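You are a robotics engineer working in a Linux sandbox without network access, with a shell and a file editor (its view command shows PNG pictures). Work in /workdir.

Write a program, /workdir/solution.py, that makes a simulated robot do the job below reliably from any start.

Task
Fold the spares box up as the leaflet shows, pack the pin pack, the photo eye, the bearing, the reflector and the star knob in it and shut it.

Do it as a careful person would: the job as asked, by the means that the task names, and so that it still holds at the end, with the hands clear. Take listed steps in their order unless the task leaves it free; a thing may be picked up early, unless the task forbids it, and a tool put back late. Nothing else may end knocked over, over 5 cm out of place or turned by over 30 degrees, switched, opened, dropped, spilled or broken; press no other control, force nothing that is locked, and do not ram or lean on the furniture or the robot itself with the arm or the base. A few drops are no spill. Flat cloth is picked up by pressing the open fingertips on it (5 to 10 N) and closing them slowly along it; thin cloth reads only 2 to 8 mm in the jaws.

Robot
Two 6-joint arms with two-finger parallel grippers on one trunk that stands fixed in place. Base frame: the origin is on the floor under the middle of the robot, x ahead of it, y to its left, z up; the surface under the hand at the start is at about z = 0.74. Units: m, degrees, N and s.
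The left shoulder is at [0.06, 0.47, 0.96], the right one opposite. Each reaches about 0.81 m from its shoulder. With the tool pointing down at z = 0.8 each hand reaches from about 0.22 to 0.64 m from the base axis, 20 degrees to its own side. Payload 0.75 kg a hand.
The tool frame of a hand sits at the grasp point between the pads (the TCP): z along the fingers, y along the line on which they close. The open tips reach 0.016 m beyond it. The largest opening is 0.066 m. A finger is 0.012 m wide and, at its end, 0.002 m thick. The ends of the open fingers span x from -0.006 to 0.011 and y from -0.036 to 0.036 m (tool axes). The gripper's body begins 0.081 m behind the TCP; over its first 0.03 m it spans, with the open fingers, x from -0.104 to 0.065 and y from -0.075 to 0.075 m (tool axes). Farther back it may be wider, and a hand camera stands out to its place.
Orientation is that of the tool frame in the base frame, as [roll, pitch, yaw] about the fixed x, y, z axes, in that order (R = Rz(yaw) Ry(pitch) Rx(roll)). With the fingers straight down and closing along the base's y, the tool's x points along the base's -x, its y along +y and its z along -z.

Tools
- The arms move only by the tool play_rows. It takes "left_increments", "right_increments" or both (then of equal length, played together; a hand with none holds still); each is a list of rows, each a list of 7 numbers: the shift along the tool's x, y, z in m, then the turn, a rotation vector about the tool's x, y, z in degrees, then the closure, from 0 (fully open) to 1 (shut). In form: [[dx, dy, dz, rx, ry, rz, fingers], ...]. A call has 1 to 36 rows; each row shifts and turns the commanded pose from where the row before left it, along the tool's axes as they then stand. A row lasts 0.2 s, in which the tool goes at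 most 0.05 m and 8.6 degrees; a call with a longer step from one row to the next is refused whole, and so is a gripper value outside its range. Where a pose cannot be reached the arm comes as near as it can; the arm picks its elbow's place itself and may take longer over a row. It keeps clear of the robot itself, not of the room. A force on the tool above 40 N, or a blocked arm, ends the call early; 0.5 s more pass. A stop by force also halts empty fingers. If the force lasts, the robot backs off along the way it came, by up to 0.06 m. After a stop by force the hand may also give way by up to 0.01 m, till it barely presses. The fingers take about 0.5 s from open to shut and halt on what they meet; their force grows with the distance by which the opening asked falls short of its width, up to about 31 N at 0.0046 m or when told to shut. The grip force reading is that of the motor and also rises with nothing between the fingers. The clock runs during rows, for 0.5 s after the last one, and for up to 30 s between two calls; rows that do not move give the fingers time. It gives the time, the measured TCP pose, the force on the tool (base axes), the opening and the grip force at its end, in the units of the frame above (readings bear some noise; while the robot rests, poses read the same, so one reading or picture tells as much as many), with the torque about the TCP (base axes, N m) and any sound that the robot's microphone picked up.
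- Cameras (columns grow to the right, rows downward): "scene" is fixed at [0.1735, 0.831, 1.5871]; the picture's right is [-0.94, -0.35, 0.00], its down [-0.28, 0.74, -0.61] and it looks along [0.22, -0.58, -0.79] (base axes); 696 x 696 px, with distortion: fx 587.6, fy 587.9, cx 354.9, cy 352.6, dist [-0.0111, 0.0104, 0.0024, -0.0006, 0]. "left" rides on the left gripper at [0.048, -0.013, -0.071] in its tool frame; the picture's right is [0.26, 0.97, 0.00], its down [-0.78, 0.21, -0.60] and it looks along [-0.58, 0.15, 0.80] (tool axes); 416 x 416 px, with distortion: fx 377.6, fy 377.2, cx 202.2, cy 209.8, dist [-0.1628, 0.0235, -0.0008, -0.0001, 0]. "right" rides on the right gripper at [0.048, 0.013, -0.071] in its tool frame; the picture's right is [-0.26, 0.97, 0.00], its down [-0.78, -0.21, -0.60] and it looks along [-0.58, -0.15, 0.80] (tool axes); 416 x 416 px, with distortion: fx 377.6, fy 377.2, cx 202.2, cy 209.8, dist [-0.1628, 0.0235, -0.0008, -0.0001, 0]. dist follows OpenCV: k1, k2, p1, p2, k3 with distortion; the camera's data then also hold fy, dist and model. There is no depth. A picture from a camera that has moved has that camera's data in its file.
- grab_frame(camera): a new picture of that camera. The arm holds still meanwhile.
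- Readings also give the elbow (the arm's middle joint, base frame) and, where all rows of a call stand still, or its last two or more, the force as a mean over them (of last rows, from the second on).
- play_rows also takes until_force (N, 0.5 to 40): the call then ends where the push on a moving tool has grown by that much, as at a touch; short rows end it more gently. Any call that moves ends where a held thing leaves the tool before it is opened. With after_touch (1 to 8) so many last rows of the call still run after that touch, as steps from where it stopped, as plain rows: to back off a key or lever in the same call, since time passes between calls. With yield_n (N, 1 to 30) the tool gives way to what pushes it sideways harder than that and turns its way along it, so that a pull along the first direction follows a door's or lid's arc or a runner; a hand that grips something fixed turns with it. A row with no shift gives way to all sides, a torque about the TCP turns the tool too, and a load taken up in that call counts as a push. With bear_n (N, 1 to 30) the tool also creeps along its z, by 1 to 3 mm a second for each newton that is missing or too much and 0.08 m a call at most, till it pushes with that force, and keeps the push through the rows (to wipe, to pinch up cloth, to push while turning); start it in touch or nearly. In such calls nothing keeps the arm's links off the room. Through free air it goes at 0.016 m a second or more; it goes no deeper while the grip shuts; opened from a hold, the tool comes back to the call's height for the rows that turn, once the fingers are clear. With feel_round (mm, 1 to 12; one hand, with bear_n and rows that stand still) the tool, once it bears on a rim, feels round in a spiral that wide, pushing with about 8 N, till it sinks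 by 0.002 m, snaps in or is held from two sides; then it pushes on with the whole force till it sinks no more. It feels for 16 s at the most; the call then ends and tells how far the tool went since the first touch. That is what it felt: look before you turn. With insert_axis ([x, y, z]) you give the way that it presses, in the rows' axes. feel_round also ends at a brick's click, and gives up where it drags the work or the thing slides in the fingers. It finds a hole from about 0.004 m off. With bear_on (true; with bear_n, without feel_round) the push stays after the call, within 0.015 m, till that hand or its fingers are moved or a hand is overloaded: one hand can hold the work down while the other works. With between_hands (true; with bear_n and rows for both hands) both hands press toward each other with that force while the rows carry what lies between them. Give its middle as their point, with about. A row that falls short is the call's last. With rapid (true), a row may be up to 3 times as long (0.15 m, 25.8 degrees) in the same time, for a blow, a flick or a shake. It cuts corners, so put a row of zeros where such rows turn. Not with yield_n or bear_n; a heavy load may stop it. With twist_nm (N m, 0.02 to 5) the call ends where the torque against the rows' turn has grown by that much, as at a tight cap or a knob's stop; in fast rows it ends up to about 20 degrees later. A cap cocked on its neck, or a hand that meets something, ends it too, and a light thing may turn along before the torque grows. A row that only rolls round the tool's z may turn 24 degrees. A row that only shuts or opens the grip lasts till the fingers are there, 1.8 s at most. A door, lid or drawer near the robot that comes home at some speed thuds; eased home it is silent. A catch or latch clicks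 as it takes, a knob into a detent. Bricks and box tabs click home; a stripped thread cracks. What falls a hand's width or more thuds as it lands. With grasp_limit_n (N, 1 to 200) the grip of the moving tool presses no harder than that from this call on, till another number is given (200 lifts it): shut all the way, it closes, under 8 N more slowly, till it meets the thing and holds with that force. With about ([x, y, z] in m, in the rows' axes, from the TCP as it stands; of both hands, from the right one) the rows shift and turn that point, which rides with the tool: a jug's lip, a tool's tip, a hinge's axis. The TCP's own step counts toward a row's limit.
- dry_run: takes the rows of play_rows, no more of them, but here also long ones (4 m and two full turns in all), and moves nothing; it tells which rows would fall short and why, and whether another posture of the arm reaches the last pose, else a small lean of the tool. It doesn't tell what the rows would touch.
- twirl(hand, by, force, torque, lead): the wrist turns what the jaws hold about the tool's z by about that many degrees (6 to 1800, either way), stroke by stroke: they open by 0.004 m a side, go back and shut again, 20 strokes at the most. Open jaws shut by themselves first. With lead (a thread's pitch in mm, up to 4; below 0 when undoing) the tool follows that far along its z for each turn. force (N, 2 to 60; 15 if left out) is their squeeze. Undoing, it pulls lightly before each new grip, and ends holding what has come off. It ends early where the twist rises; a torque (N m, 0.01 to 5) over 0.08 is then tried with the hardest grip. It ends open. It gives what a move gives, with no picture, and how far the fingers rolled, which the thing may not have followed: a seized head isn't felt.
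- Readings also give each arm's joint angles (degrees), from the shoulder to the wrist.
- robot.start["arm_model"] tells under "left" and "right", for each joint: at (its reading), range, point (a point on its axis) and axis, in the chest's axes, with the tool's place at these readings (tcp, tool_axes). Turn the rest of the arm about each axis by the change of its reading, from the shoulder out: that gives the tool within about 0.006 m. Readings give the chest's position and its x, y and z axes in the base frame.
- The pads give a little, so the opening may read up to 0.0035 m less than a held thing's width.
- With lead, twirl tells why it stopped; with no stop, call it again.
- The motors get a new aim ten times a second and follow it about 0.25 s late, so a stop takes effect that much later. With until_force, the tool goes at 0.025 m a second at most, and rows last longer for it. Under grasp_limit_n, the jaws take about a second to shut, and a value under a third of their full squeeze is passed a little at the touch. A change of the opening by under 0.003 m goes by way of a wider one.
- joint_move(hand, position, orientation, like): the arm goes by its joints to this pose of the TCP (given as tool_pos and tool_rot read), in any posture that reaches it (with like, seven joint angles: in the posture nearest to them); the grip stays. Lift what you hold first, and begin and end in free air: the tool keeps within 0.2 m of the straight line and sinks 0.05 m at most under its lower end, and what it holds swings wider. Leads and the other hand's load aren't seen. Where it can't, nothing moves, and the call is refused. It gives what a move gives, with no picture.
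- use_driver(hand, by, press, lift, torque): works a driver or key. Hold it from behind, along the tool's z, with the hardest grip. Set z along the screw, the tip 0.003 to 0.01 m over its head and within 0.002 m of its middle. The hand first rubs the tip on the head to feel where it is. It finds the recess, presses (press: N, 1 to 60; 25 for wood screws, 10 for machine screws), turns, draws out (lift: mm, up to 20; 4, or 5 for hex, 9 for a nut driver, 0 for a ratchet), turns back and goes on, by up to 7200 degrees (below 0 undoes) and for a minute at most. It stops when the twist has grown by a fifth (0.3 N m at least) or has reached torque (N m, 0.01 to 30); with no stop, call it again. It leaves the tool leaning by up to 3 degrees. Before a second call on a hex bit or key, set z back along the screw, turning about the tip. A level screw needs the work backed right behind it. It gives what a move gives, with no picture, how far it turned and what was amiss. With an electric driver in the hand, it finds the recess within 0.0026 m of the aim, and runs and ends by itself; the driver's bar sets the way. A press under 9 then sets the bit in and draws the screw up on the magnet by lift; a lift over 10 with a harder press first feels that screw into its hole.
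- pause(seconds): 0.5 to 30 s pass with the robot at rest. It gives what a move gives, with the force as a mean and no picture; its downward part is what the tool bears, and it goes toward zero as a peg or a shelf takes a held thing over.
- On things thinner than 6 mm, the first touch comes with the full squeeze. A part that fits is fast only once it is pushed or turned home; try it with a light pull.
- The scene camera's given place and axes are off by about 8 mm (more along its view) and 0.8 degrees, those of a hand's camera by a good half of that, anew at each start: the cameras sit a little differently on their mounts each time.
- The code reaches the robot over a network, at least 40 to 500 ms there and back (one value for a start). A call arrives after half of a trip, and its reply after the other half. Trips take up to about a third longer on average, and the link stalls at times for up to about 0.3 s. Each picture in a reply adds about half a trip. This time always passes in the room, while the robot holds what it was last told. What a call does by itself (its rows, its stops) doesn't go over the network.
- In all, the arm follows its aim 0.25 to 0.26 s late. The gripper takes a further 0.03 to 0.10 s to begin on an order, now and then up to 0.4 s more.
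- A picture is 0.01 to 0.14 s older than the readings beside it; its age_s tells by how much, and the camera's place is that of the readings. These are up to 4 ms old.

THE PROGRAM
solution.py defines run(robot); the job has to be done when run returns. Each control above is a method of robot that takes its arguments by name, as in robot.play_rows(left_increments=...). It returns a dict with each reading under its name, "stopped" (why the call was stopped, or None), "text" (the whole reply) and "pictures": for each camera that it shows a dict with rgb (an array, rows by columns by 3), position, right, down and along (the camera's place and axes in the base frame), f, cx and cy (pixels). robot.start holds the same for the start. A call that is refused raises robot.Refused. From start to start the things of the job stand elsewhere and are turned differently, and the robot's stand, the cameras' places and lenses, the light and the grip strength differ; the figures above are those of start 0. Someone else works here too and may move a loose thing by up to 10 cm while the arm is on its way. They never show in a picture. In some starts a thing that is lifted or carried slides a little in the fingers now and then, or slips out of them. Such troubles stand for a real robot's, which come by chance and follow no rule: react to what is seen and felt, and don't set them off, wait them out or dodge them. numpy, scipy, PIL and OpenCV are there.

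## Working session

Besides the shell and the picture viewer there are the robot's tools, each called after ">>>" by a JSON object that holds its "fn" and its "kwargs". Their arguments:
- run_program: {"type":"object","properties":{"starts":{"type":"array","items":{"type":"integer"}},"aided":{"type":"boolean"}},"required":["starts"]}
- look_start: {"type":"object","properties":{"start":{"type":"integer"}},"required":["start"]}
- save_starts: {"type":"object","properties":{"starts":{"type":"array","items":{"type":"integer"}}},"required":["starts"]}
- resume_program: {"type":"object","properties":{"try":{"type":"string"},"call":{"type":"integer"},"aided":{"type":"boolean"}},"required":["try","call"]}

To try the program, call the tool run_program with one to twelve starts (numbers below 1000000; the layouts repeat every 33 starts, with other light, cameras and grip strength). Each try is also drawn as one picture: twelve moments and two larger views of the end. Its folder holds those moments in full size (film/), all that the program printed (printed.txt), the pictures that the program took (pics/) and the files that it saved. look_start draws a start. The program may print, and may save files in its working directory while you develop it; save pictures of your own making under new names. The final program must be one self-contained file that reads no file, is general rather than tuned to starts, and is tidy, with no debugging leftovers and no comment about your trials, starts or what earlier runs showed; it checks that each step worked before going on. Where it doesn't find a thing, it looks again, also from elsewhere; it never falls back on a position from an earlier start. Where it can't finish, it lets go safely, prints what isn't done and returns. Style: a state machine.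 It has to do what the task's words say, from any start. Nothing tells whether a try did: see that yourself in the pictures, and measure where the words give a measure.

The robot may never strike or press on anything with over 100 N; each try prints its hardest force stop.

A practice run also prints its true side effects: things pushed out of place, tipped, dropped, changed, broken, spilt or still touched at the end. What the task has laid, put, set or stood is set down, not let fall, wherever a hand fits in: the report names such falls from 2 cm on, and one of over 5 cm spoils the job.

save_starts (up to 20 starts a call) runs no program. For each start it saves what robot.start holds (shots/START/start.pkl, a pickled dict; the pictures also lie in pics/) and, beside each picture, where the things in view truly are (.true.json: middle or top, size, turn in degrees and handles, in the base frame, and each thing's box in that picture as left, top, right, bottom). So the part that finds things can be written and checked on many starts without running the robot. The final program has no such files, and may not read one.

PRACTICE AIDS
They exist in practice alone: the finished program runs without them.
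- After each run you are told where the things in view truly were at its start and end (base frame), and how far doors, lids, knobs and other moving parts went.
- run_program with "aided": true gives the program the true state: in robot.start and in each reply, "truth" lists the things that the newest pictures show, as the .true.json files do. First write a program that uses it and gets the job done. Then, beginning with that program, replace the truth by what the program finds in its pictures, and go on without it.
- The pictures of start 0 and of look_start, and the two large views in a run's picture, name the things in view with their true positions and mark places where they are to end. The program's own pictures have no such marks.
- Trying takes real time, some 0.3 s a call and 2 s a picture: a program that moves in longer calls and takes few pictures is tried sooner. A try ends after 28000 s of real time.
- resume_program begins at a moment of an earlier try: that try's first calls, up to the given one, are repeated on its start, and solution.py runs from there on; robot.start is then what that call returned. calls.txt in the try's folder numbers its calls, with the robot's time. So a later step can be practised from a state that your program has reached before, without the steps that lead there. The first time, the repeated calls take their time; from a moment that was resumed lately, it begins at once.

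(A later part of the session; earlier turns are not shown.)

>>> {"fn": "run_program", "kwargs": {"starts": [5,22,31], "aided": true}}

```text
start 5: the program crashed; ended at 0 s after 1 calls; force stops 0; side effects: none; picture: runs/033_start5/film.png
truly, at the start (base frame, m): spares box middle [0.39, 0.252, 0.741], turned -12.0 degrees; pin pack middle [0.293, -0.069, 0.751], turned 50.0 degrees; spares box inside top [0.39, 0.253, 0.743], turned -12.0 degrees; photo eye middle [0.428, 0.016, 0.75], turned 73.0 degrees; reflector middle [0.452, -0.184, 0.748], turned -18.0 degrees; star knob middle [0.42, -0.085, 0.752], turned 73.0 degrees; spares box front wall middle [0.368, 0.152, 0.741], turned to -0.0 degrees (shut 90.0, open 0.0); spares box wall top middle [0.363, 0.127, 0.741], turned to -0.0 degrees (shut 90.0, open 0.0); spares box inner wall middle [0.357, 0.102, 0.741], turned to 0.0 degrees (shut 90.0, open 0.0); spares box left front ear middle [0.261, 0.173, 0.741], turned to -0.0 degrees (shut 90.0, open 0.0); spares box right front ear middle [0.474, 0.127, 0.741], turned to -0.0 degrees (shut 90.0, open 0.0); spares box left side middle [0.283, 0.275, 0.741], turned to 0.0 degrees (shut 90.0, open 0.0); spares box right side middle [0.497, 0.228, 0.741], turned to 0.0 degrees (shut 90.0, open 0.0); spares box back wall middle [0.411, 0.351, 0.741], turned to -0.0 degrees (shut 90.0, open 0.0); spares box left back ear middle [0.305, 0.373, 0.741], turned to 0.0 degrees (shut 90.0, open 0.0); spares box right back ear middle [0.518, 0.327, 0.741], turned to 0.0 degrees (shut 90.0, open 0.0)
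truly, at the end (base frame, m): spares box middle [0.39, 0.252, 0.741], turned -12.0 degrees; pin pack middle [0.293, -0.069, 0.751], turned 50.0 degrees; spares box inside top [0.39, 0.253, 0.743], turned -12.0 degrees; photo eye middle [0.428, 0.016, 0.75], turned 73.0 degrees; reflector middle [0.452, -0.184, 0.748], turned -18.0 degrees; star knob middle [0.42, -0.085, 0.752], turned 73.0 degrees; spares box front wall middle [0.368, 0.152, 0.741], turned to -0.0 degrees (shut 90.0, open 0.0); spares box wall top middle [0.363, 0.127, 0.741], turned to -0.0 degrees (shut 90.0, open 0.0); spares box inner wall middle [0.357, 0.102, 0.741], turned to 0.0 degrees (shut 90.0, open 0.0); spares box left front ear middle [0.261, 0.173, 0.741], turned to -0.0 degrees (shut 90.0, open 0.0); spares box right front ear middle [0.474, 0.127, 0.741], turned to -0.0 degrees (shut 90.0, open 0.0); spares box left side middle [0.283, 0.275, 0.741], turned to 0.0 degrees (shut 90.0, open 0.0); spares box right side middle [0.497, 0.228, 0.741], turned to 0.0 degrees (shut 90.0, open 0.0); spares box back wall middle [0.411, 0.351, 0.741], turned to -0.0 degrees (shut 90.0, open 0.0); spares box left back ear middle [0.305, 0.373, 0.741], turned to 0.0 degrees (shut 90.0, open 0.0); spares box right back ear middle [0.518, 0.327, 0.741], turned to 0.0 degrees (shut 90.0, open 0.0)
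truly, parts that move: spares box front wall turns from 90 (shut) to 0 (open) degrees: -0 at the start, -0 to -0 on the way, -0 at the end; spares box wall top turns from 90 (shut) to 0 (open) degrees: -0 at the start, -0 to -0 on the way, -0 at the end; spares box inner wall turns from 90 (shut) to 0 (open) degrees: 0 at the start, 0 to 0 on the way, 0 at the end; spares box left front ear turns from 90 (shut) to 0 (open) degrees: -0 at the start, -0 to -0 on the way, -0 at the end; spares box right front ear turns from 90 (shut) to 0 (open) degrees: -0 at the start, -0 to -0 on the way, -0 at the end; spares box left side turns from 90 (shut) to 0 (open) degrees: 0 at the start, 0 to 0 on the way, 0 at the end; spares box right side turns from 90 (shut) to 0 (open) degrees: 0 at the start, 0 to 0 on the way, 0 at the end; spares box back wall turns from 90 (shut) to 0 (open) degrees: -0 at the start, -0 to -0 on the way, -0 at the end
Traceback (most recent call last):
  File "solution.py", line 805, in run
    try: main(g)
         ~~~~^^^
  File "solution.py", line 913, in main
    calibrate(g,['left'])
    ~~~~~~~~~^^^^^^^^^^^^
  File "solution.py", line 781, in calibrate
    d,(p,R),q=max(opts,key=lambda o:-o[0]/4+(min(np.linalg.norm(o[2]-u) for u in used) if used else -abs(o[2][2])-abs(o[2][0]))); used.append(q)
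              ~~~^^^^^^^^^^^^^^^^^^^^^^^^^^^^^^^^^^^^^^^^^^^^^^^^^^^^^^^^^^^^^^^^^^^^^^^^^^^^^^^^^^^^^^^^^^^^^^^^^^^^^^^^^^^^^^^
ValueError: max() iterable argument is empty

start 22: the program crashed; ended at 1 s after 1 calls; force stops 0; side effects: none; picture: runs/033_start22/film.png
truly, at the start (base frame, m): spares box middle [0.456, 0.224, 0.741], turned 2.0 degrees; pin pack middle [0.437, -0.1, 0.751], turned 88.0 degrees; spares box inside top [0.456, 0.226, 0.743], turned 2.0 degrees; photo eye middle [0.308, -0.103, 0.75], turned 124.0 degrees; bearing middle [0.596, -0.124, 0.748], turned 48.0 degrees; reflector middle [0.361, -0.008, 0.748], turned 13.0 degrees; star knob middle [0.273, 0.113, 0.752], turned -70.0 degrees; spares box left side middle [0.347, 0.22, 0.741], turned to 0.0 degrees (shut 90.0, open 0.0); spares box inner wall middle [0.463, 0.071, 0.741], turned to 0.0 degrees (shut 90.0, open 0.0); spares box left front ear middle [0.352, 0.116, 0.741], turned to -0.0 degrees (shut 90.0, open 0.0); spares box left back ear middle [0.343, 0.321, 0.741], turned to 0.0 degrees (shut 90.0, open 0.0); spares box wall top middle [0.461, 0.097, 0.741], turned to -0.0 degrees (shut 90.0, open 0.0); spares box front wall middle [0.46, 0.122, 0.741], turned to -0.0 degrees (shut 90.0, open 0.0); spares box back wall middle [0.452, 0.326, 0.741], turned to -0.0 degrees (shut 90.0, open 0.0); spares box left lid wing middle [0.349, 0.421, 0.741], turned to 0.0 degrees (shut 90.0, open 0.0); spares box right side middle [0.565, 0.229, 0.741], turned to 0.0 degrees (shut 90.0, open 0.0)
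truly, at the end (base frame, m): spares box middle [0.456, 0.224, 0.741], turned 2.0 degrees; pin pack middle [0.437, -0.1, 0.751], turned 88.0 degrees; spares box inside top [0.456, 0.226, 0.743], turned 2.0 degrees; photo eye middle [0.308, -0.103, 0.75], turned 124.0 degrees; bearing middle [0.596, -0.124, 0.748], turned 48.0 degrees; reflector middle [0.361, -0.008, 0.748], turned 13.0 degrees; star knob middle [0.273, 0.113, 0.752], turned -70.0 degrees; spares box left side middle [0.347, 0.22, 0.741], turned to 0.0 degrees (shut 90.0, open 0.0); spares box inner wall middle [0.463, 0.071, 0.741], turned to 0.0 degrees (shut 90.0, open 0.0); spares box left front ear middle [0.352, 0.116, 0.741], turned to -0.0 degrees (shut 90.0, open 0.0); spares box left back ear middle [0.343, 0.321, 0.741], turned to 0.0 degrees (shut 90.0, open 0.0); spares box wall top middle [0.461, 0.097, 0.741], turned to -0.0 degrees (shut 90.0, open 0.0); spares box front wall middle [0.46, 0.122, 0.741], turned to -0.0 degrees (shut 90.0, open 0.0); spares box back wall middle [0.452, 0.326, 0.741], turned to -0.0 degrees (shut 90.0, open 0.0); spares box left lid wing middle [0.349, 0.421, 0.741], turned to 0.0 degrees (shut 90.0, open 0.0); spares box right side middle [0.565, 0.229, 0.741], turned to 0.0 degrees (shut 90.0, open 0.0)
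truly, parts that move: spares box left side turns from 90 (shut) to 0 (open) degrees: 0 at the start, 0 to 0 on the way, 0 at the end; spares box inner wall turns from 90 (shut) to 0 (open) degrees: 0 at the start, 0 to 0 on the way, 0 at the end; spares box left front ear turns from 90 (shut) to 0 (open) degrees: -0 at the start, -0 to -0 on the way, -0 at the end; spares box left back ear turns from 90 (shut) to 0 (open) degrees: 0 at the start, 0 to 0 on the way, 0 at the end; spares box wall top turns from 90 (shut) to 0 (open) degrees: -0 at the start, -0 to -0 on the way, -0 at the end; spares box front wall turns from 90 (shut) to 0 (open) degrees: -0 at the start, -0 to -0 on the way, -0 at the end; spares box back wall turns from 90 (shut) to 0 (open) degrees: -0 at the start, -0 to -0 on the way, -0 at the end; spares box left lid wing turns from 90 (shut) to 0 (open) degrees: 0 at the start, 0 to 0 on the way, 0 at the end
Traceback (most recent call last):
  File "solution.py", line 805, in run
    try: main(g)
         ~~~~^^^
  File "solution.py", line 913, in main
    calibrate(g,['left'])
    ~~~~~~~~~^^^^^^^^^^^^
  File "solution.py", line 781, in calibrate
    d,(p,R),q=max(opts,key=lambda o:-o[0]/4+(min(np.linalg.norm(o[2]-u) for u in used) if used else -abs(o[2][2])-abs(o[2][0]))); used.append(q)
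              ~~~^^^^^^^^^^^^^^^^^^^^^^^^^^^^^^^^^^^^^^^^^^^^^^^^^^^^^^^^^^^^^^^^^^^^^^^^^^^^^^^^^^^^^^^^^^^^^^^^^^^^^^^^^^^^^^^
ValueError: max() iterable argument is empty

start 31: the program crashed; ended at 0 s after 1 calls; force stops 0; side effects: none; picture: runs/033_start31/film.png
truly, at the start (base frame, m): spares box middle [0.409, 0.27, 0.741], turned -12.0 degrees; pin pack middle [0.464, -0.107, 0.751], turned 67.0 degrees; spares box inside top [0.41, 0.272, 0.743], turned -12.0 degrees; photo eye middle [0.319, -0.023, 0.75], turned 149.0 degrees; bearing middle [0.56, -0.153, 0.748], turned -94.0 degrees; reflector middle [0.452, 0.03, 0.748], turned 21.0 degrees; star knob middle [0.312, 0.052, 0.752], turned 5.0 degrees; spares box left side middle [0.303, 0.294, 0.741], turned to 0.0 degrees (shut 90.0, open 0.0); spares box left front ear middle [0.281, 0.192, 0.741], turned to -0.0 degrees (shut 90.0, open 0.0); spares box front wall middle [0.387, 0.171, 0.741], turned to -0.0 degrees (shut 90.0, open 0.0); spares box wall top middle [0.382, 0.145, 0.741], turned to -0.0 degrees (shut 90.0, open 0.0); spares box inner wall middle [0.376, 0.12, 0.741], turned to 0.0 degrees (shut 90.0, open 0.0); spares box left back ear middle [0.325, 0.392, 0.741], turned to 0.0 degrees (shut 90.0, open 0.0); spares box back wall middle [0.431, 0.369, 0.741], turned to -0.0 degrees (shut 90.0, open 0.0); spares box right side middle [0.516, 0.246, 0.741], turned to 0.0 degrees (shut 90.0, open 0.0); spares box right front ear middle [0.493, 0.145, 0.741], turned to -0.0 degrees (shut 90.0, open 0.0)
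truly, at the end (base frame, m): spares box middle [0.409, 0.27, 0.741], turned -12.0 degrees; pin pack middle [0.464, -0.107, 0.751], turned 67.0 degrees; spares box inside top [0.41, 0.272, 0.743], turned -12.0 degrees; photo eye middle [0.319, -0.023, 0.75], turned 149.0 degrees; bearing middle [0.56, -0.153, 0.748], turned -94.0 degrees; reflector middle [0.452, 0.03, 0.748], turned 21.0 degrees; star knob middle [0.312, 0.052, 0.752], turned 5.0 degrees; spares box left side middle [0.303, 0.294, 0.741], turned to 0.0 degrees (shut 90.0, open 0.0); spares box left front ear middle [0.281, 0.192, 0.741], turned to -0.0 degrees (shut 90.0, open 0.0); spares box front wall middle [0.387, 0.171, 0.741], turned to -0.0 degrees (shut 90.0, open 0.0); spares box wall top middle [0.382, 0.145, 0.741], turned to -0.0 degrees (shut 90.0, open 0.0); spares box inner wall middle [0.376, 0.12, 0.741], turned to 0.0 degrees (shut 90.0, open 0.0); spares box left back ear middle [0.325, 0.392, 0.741], turned to 0.0 degrees (shut 90.0, open 0.0); spares box back wall middle [0.431, 0.369, 0.741], turned to -0.0 degrees (shut 90.0, open 0.0); spares box right side middle [0.516, 0.246, 0.741], turned to 0.0 degrees (shut 90.0, open 0.0); spares box right front ear middle [0.493, 0.145, 0.741], turned to -0.0 degrees (shut 90.0, open 0.0)
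truly, parts that move: spares box left side turns from 90 (shut) to 0 (open) degrees: 0 at the start, 0 to 0 on the way, 0 at the end; spares box left front ear turns from 90 (shut) to 0 (open) degrees: -0 at the start, -0 to -0 on the way, -0 at the end; spares box front wall turns from 90 (shut) to 0 (open) degrees: -0 at the start, -0 to -0 on the way, -0 at the end; spares box wall top turns from 90 (shut) to 0 (open) degrees: -0 at the start, -0 to -0 on the way, -0 at the end; spares box inner wall turns from 90 (shut) to 0 (open) degrees: 0 at the start, 0 to 0 on the way, 0 at the end; spares box left back ear turns from 90 (shut) to 0 (open) degrees: 0 at the start, 0 to 0 on the way, 0 at the end; spares box back wall turns from 90 (shut) to 0 (open) degrees: -0 at the start, -0 to -0 on the way, -0 at the end; spares box right side turns from 90 (shut) to 0 (open) degrees: 0 at the start, 0 to 0 on the way, 0 at the end
Traceback (most recent call last):
  File "solution.py", line 805, in run
    try: main(g)
         ~~~~^^^
  File "solution.py", line 913, in main
    calibrate(g,['left'])
    ~~~~~~~~~^^^^^^^^^^^^
  File "solution.py", line 781, in calibrate
    d,(p,R),q=max(opts,key=lambda o:-o[0]/4+(min(np.linalg.norm(o[2]-u) for u in used) if used else -abs(o[2][2])-abs(o[2][0]))); used.append(q)
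              ~~~^^^^^^^^^^^^^^^^^^^^^^^^^^^^^^^^^^^^^^^^^^^^^^^^^^^^^^^^^^^^^^^^^^^^^^^^^^^^^^^^^^^^^^^^^^^^^^^^^^^^^^^^^^^^^^^
ValueError: max() iterable argument is empty
```

```bash
cd /workdir; ls; ls lib dev tmp runs | head -150; cat mk; wc -l lib/* dev/prim.py
```

```text
__pycache__
dev
lib
mk
pics
runs
shots
solution.py
start0
tmp
dev:
base.py
e1.py
e10.py
e11.py
e12.py
e13.py
e14.py
e15.py
e16.py
e2.py
e3.py
e4.py
e5.py
e6.py
e7.py
e8.py
e9.py
kin.py
prim.py

lib:
a_geo.py
b_box.py
c_see.py
d_est.py
e_arm.py
f_fold.py
x_dev.py

runs:
002_start1
004_start12
005_start12
006_start23
007_start19
007_start23
007_start24
008_start23
009_start23
010_start23
011_start23
012_start23
013_start23
014_start23
015_start23
016_start24
017_start24
018_start24
019_start23
019_start28
020_start24
021_start24
022_start24
023_start24
024_start24
025_start24
026_start24
027_start24
028_start24
029_start24
030_start24
031_start24
032_start24
033_start22
033_start31
033_start5

tmp:
a.png
geo.py
h1.pkl
h1.py
h2.py
h3.py
h4.py
h5.py
h6.py
id.py
id2.py
id3.py
id4.py
lay.py
ld.py
mont.py
rect.py
sheet0.png
sheet18.png
sheet27.png
sheet9.png
survey.py
t2.py
templ.npy
templ.py
#!/bin/bash
cd /workdir; cat lib/[a-w]_*.py lib/x_dev.py dev/prim.py dev/$1 > solution.py
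if [ -n "$2" ]; then echo "RESUME='$(base64 -w0 runs/$2.pkl)'" >> solution.py; else echo "RESUME=None" >> solution.py; fi
python -c "import ast;ast.parse(open('solution.py').read())"
  117 lib/a_geo.py
   84 lib/b_box.py
  157 lib/c_see.py
  163 lib/d_est.py
  160 lib/e_arm.py
   55 lib/f_fold.py
   74 lib/x_dev.py
  101 dev/prim.py
  911 total
```

```bash
cd /workdir; cat lib/a_geo.py lib/b_box.py lib/e_arm.py
```

```text
import copy

import cv2
import numpy as np
from scipy.spatial.transform import Rotation

# Lengths are in millimetres and angles in degrees; heights count from the table top.
TABLE_HEIGHT = 740.0
X, Y, Z = np.eye(3)


# ---------------------------------------------------------------- geometry

def vec(*values):
    return np.array(values, float)


def unit(v):
    return np.asarray(v, float) / np.linalg.norm(v)


def rot(v):
    """The rotation matrix of a rotation vector."""
    return cv2.Rodrigues(np.radians(np.asarray(v, float)))[0]


def rotvec(R):
    return Rotation.from_matrix(R).as_rotvec(degrees=True)


def heading(a):
    return vec(np.cos(np.radians(a)), np.sin(np.radians(a)), 0)


def bearing(v):
    return np.degrees(np.arctan2(v[1], v[0]))


def wrap(a, period=360):
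    return (a + period / 2) % period - period / 2


def sin(a):
    return np.sin(np.radians(a))


def cos(a):
    return np.cos(np.radians(a))


def from_metres(p):
    return np.array(p, float) * 1000 - TABLE_HEIGHT * Z


def to_metres(p):
    return [float(v) for v in (p + TABLE_HEIGHT * Z) / 1000]


def tool(yaw, lean=0, towards=0):
    """Fingers down with the hand camera looking towards the heading yaw; the tips then swing by lean towards a heading."""
    return rot(-lean * heading(towards + 90)) @ rot(yaw * Z) @ np.diag([-1., 1, -1])


# ---------------------------------------------------------------- arm kinematics (poses are those of the fingertips)

HANDS = ('left', 'right')
MIRROR = {'left': -1, 'right': 1}
SHOULDER = {'left': vec(60, 470, 220), 'right': vec(60, -470, 220)}
UPPER_ARM, FOREARM, HAND_LENGTH, BEND = 305.9, 300.0, 215.7, 11.31
TIP_BEYOND_TCP = 16.0


def chain(hand, q):
    """Points on the six joint axes, the axes, and the pose of the fingertips."""
    m = MIRROR[hand]
    waist = rot(m * q[0] * Z)
    fore = waist @ rot((q[1] + q[2]) * Y)
    rolled = fore @ rot(m * q[3] * Z)
    R = rolled @ rot(q[4] * Y) @ rot(m * q[5] * Z)
    elbow = SHOULDER[hand] + UPPER_ARM * (waist @ rot((q[1] + BEND) * Y))[:, 2]
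    wrist = elbow + FOREARM * fore[:, 2]
    points = np.array([SHOULDER[hand], SHOULDER[hand], elbow, wrist, wrist, wrist])
    axes = np.array([m * Z, waist[:, 1], waist[:, 1], m * fore[:, 2], rolled[:, 1], m * R[:, 2]])
    return points, axes, wrist + HAND_LENGTH * R[:, 2], R


def forward(hand, q):
    return chain(hand, q)[2:]


def jacobian(hand, q):
    """Shift of the tips (mm) and turn of the hand (degrees) for one degree of each joint."""
    points, axes, p, _ = chain(hand, q)
    return np.radians(np.cross(axes, p - points)).T, axes.T


def inverse(hand, p, R):
    """The six joint angles of a pose, or None beyond the arm's length."""
    m = MIRROR[hand]
    w = p - HAND_LENGTH * R[:, 2] - SHOULDER[hand]
    d = np.linalg.norm(w)
    if d > UPPER_ARM + FOREARM - 0.1:
        return None
    slope = np.degrees(np.arccos(w[2] / d))
    a = slope - np.degrees(np.arccos((UPPER_ARM ** 2 + d * d - FOREARM ** 2) / (2 * UPPER_ARM * d)))
    b = slope + np.degrees(np.arccos((FOREARM ** 2 + d * d - UPPER_ARM ** 2) / (2 * FOREARM * d)))
    M = (rot(bearing(w) * Z) @ rot(b * Y)).T @ R
    return vec(m * bearing(w), a - BEND, b - a + BEND, m * bearing(M[:, 2]),
               np.degrees(np.arccos(np.clip(M[2, 2], -1, 1))), m * bearing([-M[2, 0], M[2, 1]]))


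def room(hand, p, R):
    """How many degrees a pose leaves before the nearest joint limit or straight joint (below 0: out of reach)."""
    q = inverse(hand, p, R)
    if q is None:
        return -np.linalg.norm(p - HAND_LENGTH * R[:, 2] - SHOULDER[hand]) + UPPER_ARM + FOREARM - 10
    return min((q - vec(-175, -104, 20, -175, 6, -175)).min(), (vec(175, 70, 178, 175, 126, 175) - q).min())


# ---------------------------------------------------------------- the box

CARD = 3.0


def both_ways(half):
    """An outline from its half on the +x side."""
    return half + [(-x, y) for x, y in reversed(half)]


def box_panels():
    """Each panel of the flat blank: its parent, a point of its crease, the way out from the crease, its outline.

    The base is centred on the origin and +y points to the lid. Names end in + or - by their side of the x axis.
    """
    panels = {
        'base': (None, (0, 0), (0, 0), both_ways([(86.5, -79), (86.5, 79)])),
        'front': ('base', (0, -79), (0, -1), both_ways([(87.2, -126.3), (87.2, -84), (86, -79)])),
        'top': ('front', (0, -124), (0, -1), both_ways([(83.3, -131), (83.3, -124)])),
        'inner': ('top', (0, -131), (0, -1), both_ways([(80.2, -175), (83.5, -131)])),
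        'back': ('base', (0, 79), (0, 1), both_ways([(85.7, 79), (85.7, 124)])),
        'lid': ('back', (0, 124), (0, 1), both_ways([(82.5, 124), (82.5, 272.5)])),
        'flap': ('lid', (0, 272.5), (0, 1), both_ways([(77, 272.5), (65.5, 310)])),
    }
    paired = {
        'side': ('base', (86.5, 0), (1, 0), [(86.5, -76), (131.5, -76), (131.5, 76), (86.5, 76)]),
        'front ear': ('side', (109, -76), (0, -1), [(88.5, -136), (119.5, -136), (129.5, -115), (129.5, -76), (88.5, -76)]),
        'back ear': ('side', (109, 76), (0, 1), [(88.5, 76), (129.5, 76), (129.5, 109), (119, 129), (88.5, 129)]),
        'wing': ('lid', (82.5, 200), (1, 0), [(82.5, 130), (94, 135), (103, 145), (119, 172), (119, 252), (82.5, 267)]),
    }
    for sign, mark in ((1, '+'), (-1, '-')):
        for name, (parent, at, out, outline) in paired.items():
            panels[name + mark] = (parent + mark if parent in paired else parent, (sign * at[0], at[1]),
                                   (sign * out[0], out[1]), [(sign * x, y) for x, y in outline][::sign])
    return panels


PANELS = box_panels()
NAMES = list(PANELS)
CREASES = NAMES[1:]


def carried_by(name):
    """The creases between the base and a panel."""
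    return [] if name == 'base' else [name] + carried_by(PANELS[name][0])


class Box:
    """Where the box stands (p: the middle of the base's underside, R: its axes) and how far each crease is folded."""

    def __init__(self, p, R, fold=None):
        self.p, self.R = np.array(p, float), np.array(R, float)
        self.fold = {**dict.fromkeys(CREASES, 0.0), **(fold or {})}

    def but(self, fold=None):
        return Box(self.p, self.R, {**self.fold, **(fold or {})})

    @property
    def yaw(self):
        return bearing(self.R[:, 0])

    def at(self, x, y, z=0):
        return self.p + self.R @ vec(x, y, z)

    def local(self, point):
        return (point - self.p) @ self.R

    def frames(self):
        """For each panel the turn and shift that take the flat blank's middle plane to its place."""
        frames = {'base': (self.R, self.at(0, 0, CARD / 2))}
        for name in CREASES:
            parent, at, out, _ = PANELS[name]
            R, t = frames[parent]
            turn = rot(self.fold[name] * vec(out[1], -out[0], 0))
            at = vec(*at, 0)
            frames[name] = R @ turn, t + R @ (at - turn @ at)
        return frames

    def on(self, name, x, y, z=0):
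        """A point of the flat blank (z from its middle plane) as it now lies with its panel."""
        R, t = self.frames()[name]
        return t + R @ vec(x, y, z)


# ---------------------------------------------------------------- moving the arms

WIDEST = 66.0
JOINT_GIVE = vec(0.73, 0.22, 0.25, 1.05, 0.7, 4.0)  # degrees for each newton metre


class Trouble(Exception):
    """A step cannot be done as planned."""


def trailing(q, way):
    """How far each joint's aim must lead for the joint to rest at q after moving the given way (-1 to 1)."""
    upper, fore = sin(q[1] + BEND), sin(q[1] + q[2])
    high = vec(0.3, -0.3 - 0.3 * upper, 0.05, 0.25, 0.2, 0.3)
    low = vec(-0.28, -0.39 - 1.25 * upper - 0.79 * fore, -0.85, -0.05, -0.05, -0.25)
    return (high + low) / 2 + way * (high - low) / 2


def to(p=None, R=None, gap=None, push=None):
    """A waypoint: place and axes of the fingertips, gap between them, force to exert. None keeps what was before."""
    return p, R, gap, None if push is None else np.zeros(3) + push


def raised(hand, p, R, height):
    """The pose lifted to at least a height, and drawn in as far as the arm's length then asks."""
    p = vec(p[0], p[1], max(p[2], height))
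    for _ in range(10):
        if room(hand, p, R) < 0.5:
            p = p + 5 * unit((SHOULDER[hand] - p) * (1, 1, 0))
    return p, R


class Arm:
    """Turns true fingertip poses into rows, allowing for the joints' offsets, friction and give."""

    def __init__(self, rig, hand):
        self.rig, self.hand = rig, hand
        self.way, self.push = np.zeros(6), np.zeros(3)
        self.gap = min(self.opening, WIDEST)
        self.settle()

    @property
    def joints(self):
        return inverse(self.hand, *read_pose(self.rig.readings, self.hand))

    @property
    def pose(self):
        return forward(self.hand, self.joints + self.rig.belief.offsets(self.hand))

    @property
    def opening(self):
        return self.rig.readings[self.hand + '_opening'] * 1000

    @property
    def squeeze(self):
        return self.rig.readings[self.hand + '_finger_force']

    @property
    def force(self):
        return np.array(self.rig.readings[self.hand + '_contact_force'])

    def settle(self):
        """In free air: takes the arm's aim to be the one that leaves it where it now rests."""
        self.goal = self.joints
        self.aim = forward(self.hand, self.goal + trailing(self.goal, self.way))
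        self.p, self.R = self.pose

    def halt(self):
        """After a stop the robot aims where it stands."""
        self.goal, self.aim, self.push = self.joints, read_pose(self.rig.readings, self.hand), np.zeros(3)
        self.p, self.R = self.pose

    def solve(self, p, R):
        if room(self.hand, p, R) < 0:
            raise Trouble(f'the {self.hand} hand cannot reach {p.round()}')
        return inverse(self.hand, p, R) - self.rig.belief.offsets(self.hand)

    def steps(self, waypoints, stride, turn):
        p, R, gap, push = self.p, self.R, self.gap, self.push
        steps = []
        for waypoint in waypoints:
            p1, R1, gap1, push1 = (old if new is None else new for old, new in zip((p, R, gap, push), waypoint))
            swing = rotvec(R.T @ R1)
            need = max(np.linalg.norm(p1 - p) / stride, np.linalg.norm(swing) / turn, np.linalg.norm(push1 - push) / 4)
            count = max(1, int(np.ceil(need - 1e-6)))
            steps += [(p + (p1 - p) * t, R @ rot(swing * t), gap + (gap1 - gap) * t, push + (push1 - push) * t)
                      for t in np.arange(1, count + 1) / count]
            p, R, gap, push = p1, R1, gap1, push1
        return steps

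    def row(self, step):
        q = self.solve(*step[:2])
        load = np.degrees(jacobian(self.hand, q)[0]).T @ step[3] / 1000
        loaded = min(1, np.linalg.norm(step[3]) / 8)
        self.way = np.clip(self.way + (q - self.goal) / 0.08, -1, 1)
        way = (1 - loaded) * self.way + loaded * 0.6 * np.clip(load / 2, -1, 1)
        p, R = forward(self.hand, q + JOINT_GIVE * load + trailing(q, way))
        p0, R0 = self.aim
        shift = (p - TIP_BEYOND_TCP * R[:, 2] - p0 + TIP_BEYOND_TCP * R0[:, 2]) @ R0
        turn = rotvec(R0.T @ R)
        shift, turn = shift * min(1, 49.5 / (np.linalg.norm(shift) + 1e-9)), turn * min(1, 8.5 / (np.linalg.norm(turn) + 1e-9))
        R = R0 @ rot(turn)
        self.goal, self.aim = q, (p0 + R0 @ shift + TIP_BEYOND_TCP * (R - R0)[:, 2], R)
        self.p, self.R, self.gap, self.push = step
        return [float(v) for v in (*shift / 1000, *turn, np.clip(1 - self.gap / WIDEST, 0, 1))]


class Rig:
    """The robot: both arms, the cameras and the belief that ties them to the box."""

    def __init__(self, robot):
        self.robot, self.readings = robot, robot.start
        self.belief = Belief(robot.start)
        self.arm = {hand: Arm(self, hand) for hand in HANDS}

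    def move(self, stride=25.0, turn=6.0, free=False, **moves):
        """Leads the named hands through their waypoints together; tells whether they went all the way."""
        options = {key: moves.pop(key) for key in list(moves) if key not in HANDS}
        paths = {hand: self.arm[hand].steps(waypoints, stride, turn) for hand, waypoints in moves.items()}
        length = max(map(len, paths.values()))
        for hand, path in paths.items():
            path += [path[-1]] * (length - len(path))
            for step in path:
                self.arm[hand].solve(*step[:2])
        for first in range(0, length, 36):
            rows = {hand + '_increments': [self.arm[hand].row(step) for step in path[first:first + 36]]
                    for hand, path in paths.items()}
            self.readings = self.robot.play_rows(**rows, **options)
            if self.readings['stopped'] or 'out of reach' in self.readings['text']:
                for hand in paths:
                    self.arm[hand].halt()
                return False
        if free:
            for hand in paths:
                self.arm[hand].settle()
        return True

    def travel(self, hand, p, R, gap=None, height=90.0):
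        """Through free air: up to a height, across by the joints and down again."""
        arm = self.arm[hand]
        ends = [inverse(hand, *raised(hand, at, axes, height)) for at, axes in ((arm.p, arm.R), (p, R))]
        count = int(np.abs(ends[1] - ends[0]).max() / 7) + 1
        across = [forward(hand, ends[0] + (ends[1] - ends[0]) * t) for t in np.linspace(0, 1, count + 1)]
        floor = min(across[0][0][2], across[-1][0][2])
        across = [to(*raised(hand, at, axes, floor)) for at, axes in across]
        if not self.move(**{hand: across[:1] + [to(*across[0][:2], gap, 0)] + across[1:] + [to(p, R)]}, stride=40, turn=8, free=True):
            raise Trouble(f'the {hand} arm was stopped on its way: {self.readings["stopped"]}')

    def aimed(self, hand, target, distance, azimuth, elevation, spin=0):
        """The fingertips' pose at which the hand camera looks at a target, along a heading and downwards."""
        along = cos(elevation) * heading(azimuth) - sin(elevation) * Z
        right = heading(azimuth - 90)
        at, axes = self.belief.seat[hand]
        R = rot(spin * along) @ np.c_[right, np.cross(along, right), along] @ axes.T
        return target - distance * along - R @ at, R

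    def picture(self, camera):
        return self.belief.adopt(View(camera, self.robot.grab_frame(camera=camera)['pictures'][camera]))
```

```bash
cd /workdir; cat lib/c_see.py lib/d_est.py
```

```text
# ---------------------------------------------------------------- pictures

def sample(image, uv):
    uv = np.asarray(uv, np.float32)
    flat = uv.reshape(len(uv), -1, 2)
    return cv2.remap(image, flat[..., 0], flat[..., 1], cv2.INTER_LINEAR, borderMode=cv2.BORDER_REPLICATE).reshape(
        uv.shape[:-1] + image.shape[2:])


def disc(radius):
    return cv2.getStructuringElement(cv2.MORPH_ELLIPSE, (2 * radius + 1,) * 2)


class View:
    """A picture freed of distortion, with its camera's place p and axes R (columns: right, down, along)."""

    def __init__(self, camera, picture):
        self.camera = camera
        self.focal = vec(picture['f'], picture.get('fy', picture['f']))
        self.centre = vec(picture['cx'], picture['cy'])
        K = np.array([[self.focal[0], 0, self.centre[0]], [0, self.focal[1], self.centre[1]], [0, 0, 1]])
        self.rgb = cv2.undistort(np.ascontiguousarray(picture['rgb']), K, np.array(picture.get('dist', [0] * 5), float))
        self.size = len(self.rgb)
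        u, _, vt = np.linalg.svd(np.array([picture['right'], picture['down'], picture['along']]).T)
        self.p, self.R = from_metres(picture['position']), u @ vt
        self.soft = cv2.GaussianBlur(self.rgb.astype(np.float32), (0, 0), 0.7)
        red, blue = self.soft[..., 0], self.soft[..., 2]
        self.tan = (red - blue) / (red + blue + 120)
        dark = ((self.soft.max(2) < 75) & (self.tan < 0.08)).astype(np.uint8)
        thick = 2 if camera == 'scene' else 5
        self.hidden = cv2.dilate(cv2.morphologyEx(dark, cv2.MORPH_OPEN, disc(thick)), disc(thick)).astype(np.float32)

    def project(self, points):
        local = (np.asarray(points) - self.p) @ self.R
        return local[..., :2] / np.maximum(local[..., 2:], 1) * self.focal + self.centre

    def rays(self, uv):
        plane = (np.asarray(uv, float) - self.centre) / self.focal
        return np.concatenate([plane, np.ones_like(plane[..., :1])], -1) @ self.R.T

    def at_height(self, uv, z):
        rays = self.rays(uv)
        return self.p + rays * ((z - self.p[2]) / rays[..., 2:])

    def inside(self, uv, margin=0):
        return np.all((uv > margin) & (uv < self.size - 1 - margin), -1)


# ---------------------------------------------------------------- fitting the box to pictures

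TABS = [[(s * 32, -178.5), (s * 61.5, -178.5), (s * 64, -175), (s * 30, -175)][::s] for s in (1, -1)]
SLOTS = [[(s * 29, -75.3), (s * 29, -71.3), (s * 64.7, -71.3), (s * 64.7, -75.3)][::s] for s in (1, -1)]
SHEETS = [(name, PANELS[name][3]) for name in NAMES] + [('inner', tab) for tab in TABS]


def sides_of(outline):
    """Starting corners, directions, lengths and outward normals of an anticlockwise outline."""
    corners = np.array(outline, float)
    along = np.roll(corners, -1, 0) - corners
    length = np.linalg.norm(along, axis=1)
    along /= length[:, None]
    return corners, along, length, along[:, ::-1] * (1, -1)


def within(outline, xy, margin=0.0):
    corners, _, _, out = sides_of(outline)
    return np.all(xy @ out.T - (corners * out).sum(1) < margin, -1)


def rim_points(spacing=3.0):
    """Points along all panel borders in the flat blank: panel, place, outward normal and whether it is a cut edge."""
    rows = []
    for name, outline in SHEETS + [('base', slot) for slot in SLOTS]:
        for corner, along, length, out in zip(*sides_of(outline)):
            count = int((length - 2) / spacing + 1)
            for t in (np.arange(count) + 0.5) / count * (length - 2) + 1:
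                rows.append((NAMES.index(name), *(corner + t * along), *out))
    rows = np.array(rows)
    beyond = rows[:, 1:3] + 0.5 * rows[:, 3:5]
    joined = np.any([within(outline, beyond) for _, outline in SHEETS], 0)
    cut = ~joined | np.any([within(slot[::-1], beyond) for slot in SLOTS], 0)
    return rows[:, 0].astype(int), np.c_[rows[:, 1:3], 0 * cut], np.c_[rows[:, 3:5], 0 * cut], cut


RIM_PANEL, RIM_POINT, RIM_OUT, RIM_CUT = rim_points()
CARRIES = np.array([[crease in carried_by(name) for crease in CREASES] for name in NAMES])


def card_depth(frames, view, uv):
    """How far along each pixel's ray the first card face lies, and that face's panel (-1 for none)."""
    rays = view.rays(uv)
    depth, panel = np.full(len(uv), np.inf), np.full(len(uv), -1)
    for name, outline in SHEETS:
        R, t = frames[name]
        eye, way = (view.p - t) @ R, rays @ R
        reach = (np.sign(eye[2]) * CARD / 2 - eye[2]) / (way[:, 2] + 1e-9)
        xy = eye[:2] + way[:, :2] * reach[:, None]
        hit = (reach > 0) & (reach < depth) & within(outline, xy, 0.01)
        if name == 'base':
            hit &= ~np.any([within(slot[::-1], xy) for slot in SLOTS], 0)
        depth[hit], panel[hit] = reach[hit], NAMES.index(name)
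    return depth, panel


def visible_rim(box, view):
    """The rim points at which this view should show tan card ending: place, pixel, outward pixel normal, panel."""
    frames = box.frames()
    R = np.array([frames[name][0] for name in NAMES])[RIM_PANEL]
    t = np.array([frames[name][1] for name in NAMES])[RIM_PANEL]
    middle, out, normal = t + np.einsum('nij,nj->ni', R, RIM_POINT), np.einsum('nij,nj->ni', R, RIM_OUT), R[:, :, 2]
    face = normal * np.sign(((view.p - middle) * normal).sum(1))[:, None]
    points = middle + face * CARD / 2
    uv = view.project(points)
    depth = (points - view.p) @ view.R[:, 2]
    along = view.project(points + np.cross(normal, out)) - uv
    across = along[:, ::-1] * (1, -1) / (np.linalg.norm(along, axis=1)[:, None] + 1e-9)
    spread = ((view.project(points + out) - uv) * across).sum(1)
    across *= np.sign(spread)[:, None]
    dark_width = ((view.project(points - face * CARD) - uv) * across).sum(1)
    keep = view.inside(uv, 3) & (depth > 30) & (np.abs(spread) > 0.08)
    points, uv, across, panel, depth = points[keep], uv[keep], across[keep], RIM_PANEL[keep], depth[keep]
    dark = (RIM_CUT & (dark_width > 1.5))[keep]
    seen = (card_depth(frames, view, uv - 0.5 * across)[1] == panel) & (card_depth(frames, view, uv - 2.5 * across)[1] >= 0)
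    behind = card_depth(frames, view, uv + 1.5 * across)[0]
    clear = np.isinf(behind) & np.isinf(card_depth(frames, view, uv + 0.5 * across)[0])
    keep = seen & (clear | (dark & (behind > depth + 1.5)))
    return points[keep], uv[keep], across[keep], panel[keep]


def find_borders(view, uv, across, reach):
    """For each expected border the offset at which the card really ends; also whether it was found or is hidden."""
    reach = np.broadcast_to(reach, len(uv))[:, None]
    steps = np.arange(-np.ceil(reach.max()) - 1.5, reach.max() + 1.6, 0.5)
    line = uv[:, None] + steps[:, None] * across[:, None]
    tan = sample(view.tan, line)
    drop = tan[:, :-4] - tan[:, 4:]
    steps, line = steps[2:-2], line[:, 2:-2]
    peak = (drop[:, 1:-1] >= drop[:, :-2]) & (drop[:, 1:-1] > drop[:, 2:]) & (drop[:, 1:-1] > 0.035)
    peak &= (sample(view.hidden, line[:, 1:-1]) < 0.5) & view.inside(line[:, 1:-1], 2) & (np.abs(steps[1:-1]) <= reach)
    score = peak * np.minimum(drop[:, 1:-1], 0.1) * np.exp(-(steps[1:-1] / reach) ** 2 * 2)
    best = score.argmax(1) + 1
    a, b, c = (drop[np.arange(len(uv)), best + k] for k in (-1, 0, 1))
    offset = steps[best] + 0.25 * (a - c) / np.minimum(a - 2 * b + c, -1e-6)
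    return offset, score.max(1) > 0, sample(view.hidden, uv) > 0.5


def pixel_slopes(view, points, across):
    """Pixels along each normal for one millimetre of each point's shift."""
    local = (points - view.p) @ view.R
    weighted = across * view.focal
    return np.c_[weighted, -(weighted * local[:, :2]).sum(1) / local[:, 2]] / local[:, 2:] @ view.R.T


def rigid_columns(slopes, points, pivot):
    return np.c_[slopes, np.radians(np.cross(points - pivot, slopes))]


# ---------------------------------------------------------------- what is known of the arms, the cameras and the box

OFFSET = {'left': slice(0, 6), 'right': slice(18, 24)}
PLAY = {'left': slice(6, 12), 'right': slice(24, 30)}
MOUNT = {'left': slice(12, 18), 'right': slice(30, 36), 'scene': slice(36, 42)}
STAND, FOLDS = slice(42, 48), slice(48, 62)
OFFSET_SPREAD, PLAY_SPREAD = vec(0.8, 0.4, 0.5, 2.5, 1.5, 2), vec(0.08, 0.08, 0.1, 0.25, 0.25, 0.2)


def read_pose(readings, hand):
    R = Rotation.from_euler('xyz', readings[hand + '_tool_rot'], degrees=True).as_matrix()
    return from_metres(readings[hand + '_tool_pos']) + TIP_BEYOND_TCP * R[:, 2], R


class Belief:
    """A Kalman filter over the joints' offsets and play, the cameras' mounts, the box's place and its creases."""

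    def __init__(self, start):
        arm = np.r_[OFFSET_SPREAD, PLAY_SPREAD, 4, 4, 4, 0.4, 0.4, 0.4]
        self.x = np.zeros(FOLDS.stop)
        self.P = np.diag(np.r_[arm, arm, 7, 7, 9, 0.7, 0.7, 0.7, 10, 10, 0.1, 0.05, 0.05, 3, np.full(len(CREASES), 0.2)] ** 2)
        self.level = np.eye(3)
        self.seat = {}
        for hand in HANDS:
            p, R = read_pose(start, hand)
            view = View(hand, start['pictures'][hand])
            self.seat[hand] = (view.p - p) @ R, R.T @ view.R

    def copy(self):
        twin = copy.copy(self)
        twin.x, twin.P = self.x.copy(), self.P.copy()
        return twin

    @property
    def box(self):
        stand = self.x[STAND]
        return Box(stand[:3], rot(stand[3:] * (1, 1, 0)) @ rot(stand[5] * Z), dict(zip(CREASES, self.x[FOLDS])))

    def offsets(self, hand):
        return self.x[OFFSET[hand]] + self.x[PLAY[hand]]

    def reset(self, where, mean, spread):
        self.x[where] = mean
        self.P[where, :] = self.P[:, where] = 0
        index = np.arange(len(self.x))[where]
        self.P[index, index] = np.square(spread)

    def expect_box(self, p=None, yaw=None, shift=5.0, turn=2.0, tilt=0.3):
        """The box may have moved: take it to stand about here, on the table."""
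        p = self.box.p if p is None else p
        yaw = self.x[STAND][5] if yaw is None else yaw
        self.reset(STAND, [p[0], p[1], 0, 0, 0, yaw], [shift, shift, 0.1 + tilt, tilt, tilt, turn])

    def expect_fold(self, name, angle=None, spread=5.0):
        index = FOLDS.start + CREASES.index(name)
        self.reset(index, self.x[index] if angle is None else angle, spread)

    def adopt(self, view):
        """Notes the joint readings behind a new picture."""
        view.given = view.p, view.R
        if view.camera in HANDS:
            at, axes = self.seat[view.camera]
            R = view.R @ axes.T
            view.joints = inverse(view.camera, view.p - R @ at, R)
            self.reset(PLAY[view.camera], 0, PLAY_SPREAD)
        self.place(view)
        return view

    def place(self, view):
        """Puts a view's camera where it is believed to have been."""
        mount = self.x[MOUNT[view.camera]]
        if view.camera == 'scene':
            view.p, view.R = view.given[0] + mount[:3], rot(mount[3:]) @ view.given[1]
        else:
            at, axes = self.seat[view.camera]
            view.chain = chain(view.camera, view.joints + self.offsets(view.camera))
            p, R = view.chain[2:]
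            view.p, view.R = p + R @ (at + mount[:3]), R @ rot(mount[3:]) @ axes

    def camera_columns(self, view, points, slopes, on_hand=False):
        """How the state moves fixed points (or points that ride on the hand) across a picture."""
        J = np.zeros((len(points), len(self.x)))
        mount = -rigid_columns(slopes, points, view.p)
        if view.camera in HANDS:
            pivots, axes, _, R = view.chain
            mount = np.c_[mount[:, :3] @ R, mount[:, 3:] @ R]
            if not on_hand:
                turns = np.radians(np.cross(points[:, None] - pivots, slopes[:, None]))
                J[:, OFFSET[view.camera]] = J[:, PLAY[view.camera]] = -(turns * axes).sum(2)
        J[:, MOUNT[view.camera]] = mount
        return J

    def rim_columns(self, view, points, across, panel):
        box = self.box
        slopes = pixel_slopes(view, points, across)
        J = self.camera_columns(view, points, slopes)
        J[:, STAND] = rigid_columns(slopes, points, box.p)
        frames = box.frames()
        for k, name in enumerate(CREASES):
            (R, t), (_, at, out, _) = frames[name], PANELS[name]
            turn = np.radians(np.cross(points - t - R @ vec(*at, 0), slopes)) @ R @ vec(out[1], -out[0], 0)
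            J[:, FOLDS.start + k] = turn * CARRIES[panel, k]
        return J

    def observe(self, J, miss, spread):
        gain = self.P @ J.T @ np.linalg.inv(J @ self.P @ J.T + np.eye(len(J)) * spread ** 2)
        self.x += gain @ miss
        self.P -= gain @ J @ self.P

    def fit_fingertips(self, view, opening):
        """Finds the camera's shift on its mount from the corners of the open fingertips; tells whether they were seen."""
        p, R = view.chain[2:]
        m = -MIRROR[view.camera]
        corners = np.array([p + R @ vec(7.5, side * m * (opening / 2 + 1), 0) for side in (-1, 1)])
        window = np.stack(np.meshgrid(*[np.arange(-55, 55, 0.5)] * 2), -1)
        misses = []
        for uv, way in zip(view.project(corners), (unit((0.8 * m, -0.6)), unit((-0.15 * m, -1)))):
            light = sample(view.soft.sum(2), window + uv)
            _, labels, stats, _ = cv2.connectedComponentsWithStats((light < np.percentile(light, [3, 60]).mean()).astype(np.uint8))
            finger = window[labels == 1 + stats[1:, cv2.CC_STAT_AREA].argmax()]
            misses.append(finger[finger @ way > (finger @ way).max() - 0.4].mean(0))
        points, across = np.repeat(corners, 2, 0), np.tile(np.eye(2), (2, 1))
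        J = self.camera_columns(view, points, pixel_slopes(view, points, across), on_hand=True)
        miss = np.ravel(misses)
        if miss @ np.linalg.solve(J @ self.P @ J.T + np.eye(4) * 4, miss) > 22:
            return False
        self.observe(J, miss, 2.0)
        self.place(view)
        return True

    def fit(self, views, widest=40):
        """Fits the box's borders to the views; gives the counts of border points that match and that do not."""
        prior, weight = self.x.copy(), np.linalg.inv(self.P)
        for limit in [r for r in (40, 30, 20, 14, 9, 6, 4) if r <= widest] + [3, 3]:
            rows, misses, scales, tried = [], [], [], 0
            for view in views:
                self.place(view)
                points, uv, across, panel = visible_rim(self.box, view)
                if len(points) == 0:
                    continue
                J = self.rim_columns(view, points, across, panel)
                doubt = np.sqrt(np.einsum('ij,jk,ik->i', J, self.P, J))
                reach = np.clip(2.5 * doubt, 3, limit)
                offset, found, hidden = find_borders(view, uv, across, reach)
                tried += (found | ~hidden).sum()
                rows.append(J[found]), misses.append(offset[found]), scales.append(np.maximum(reach[found] / 5, 0.7))
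            if not rows:
                return 0, 0
            J, miss, scale = np.concatenate(rows), np.concatenate(misses), np.concatenate(scales)
            step = np.zeros(len(prior))
            for soften in (3, 2, 1, 1):
                w = 1 / (1 + ((miss - J @ step) / (soften * scale)) ** 2) / (3 * scale) ** 2
                H = J.T @ (J * w[:, None]) + weight
                step = np.linalg.solve(H, J.T @ (w * miss) - weight @ (self.x - prior))
            self.x += step
        self.P = np.linalg.inv(H)
        self.surprise = (self.x - prior) @ weight @ (self.x - prior)
        for view in views:
            self.place(view)
        matched = int((np.abs(miss - J @ step) < 1.5).sum())
        return matched, int(tried - matched)
```

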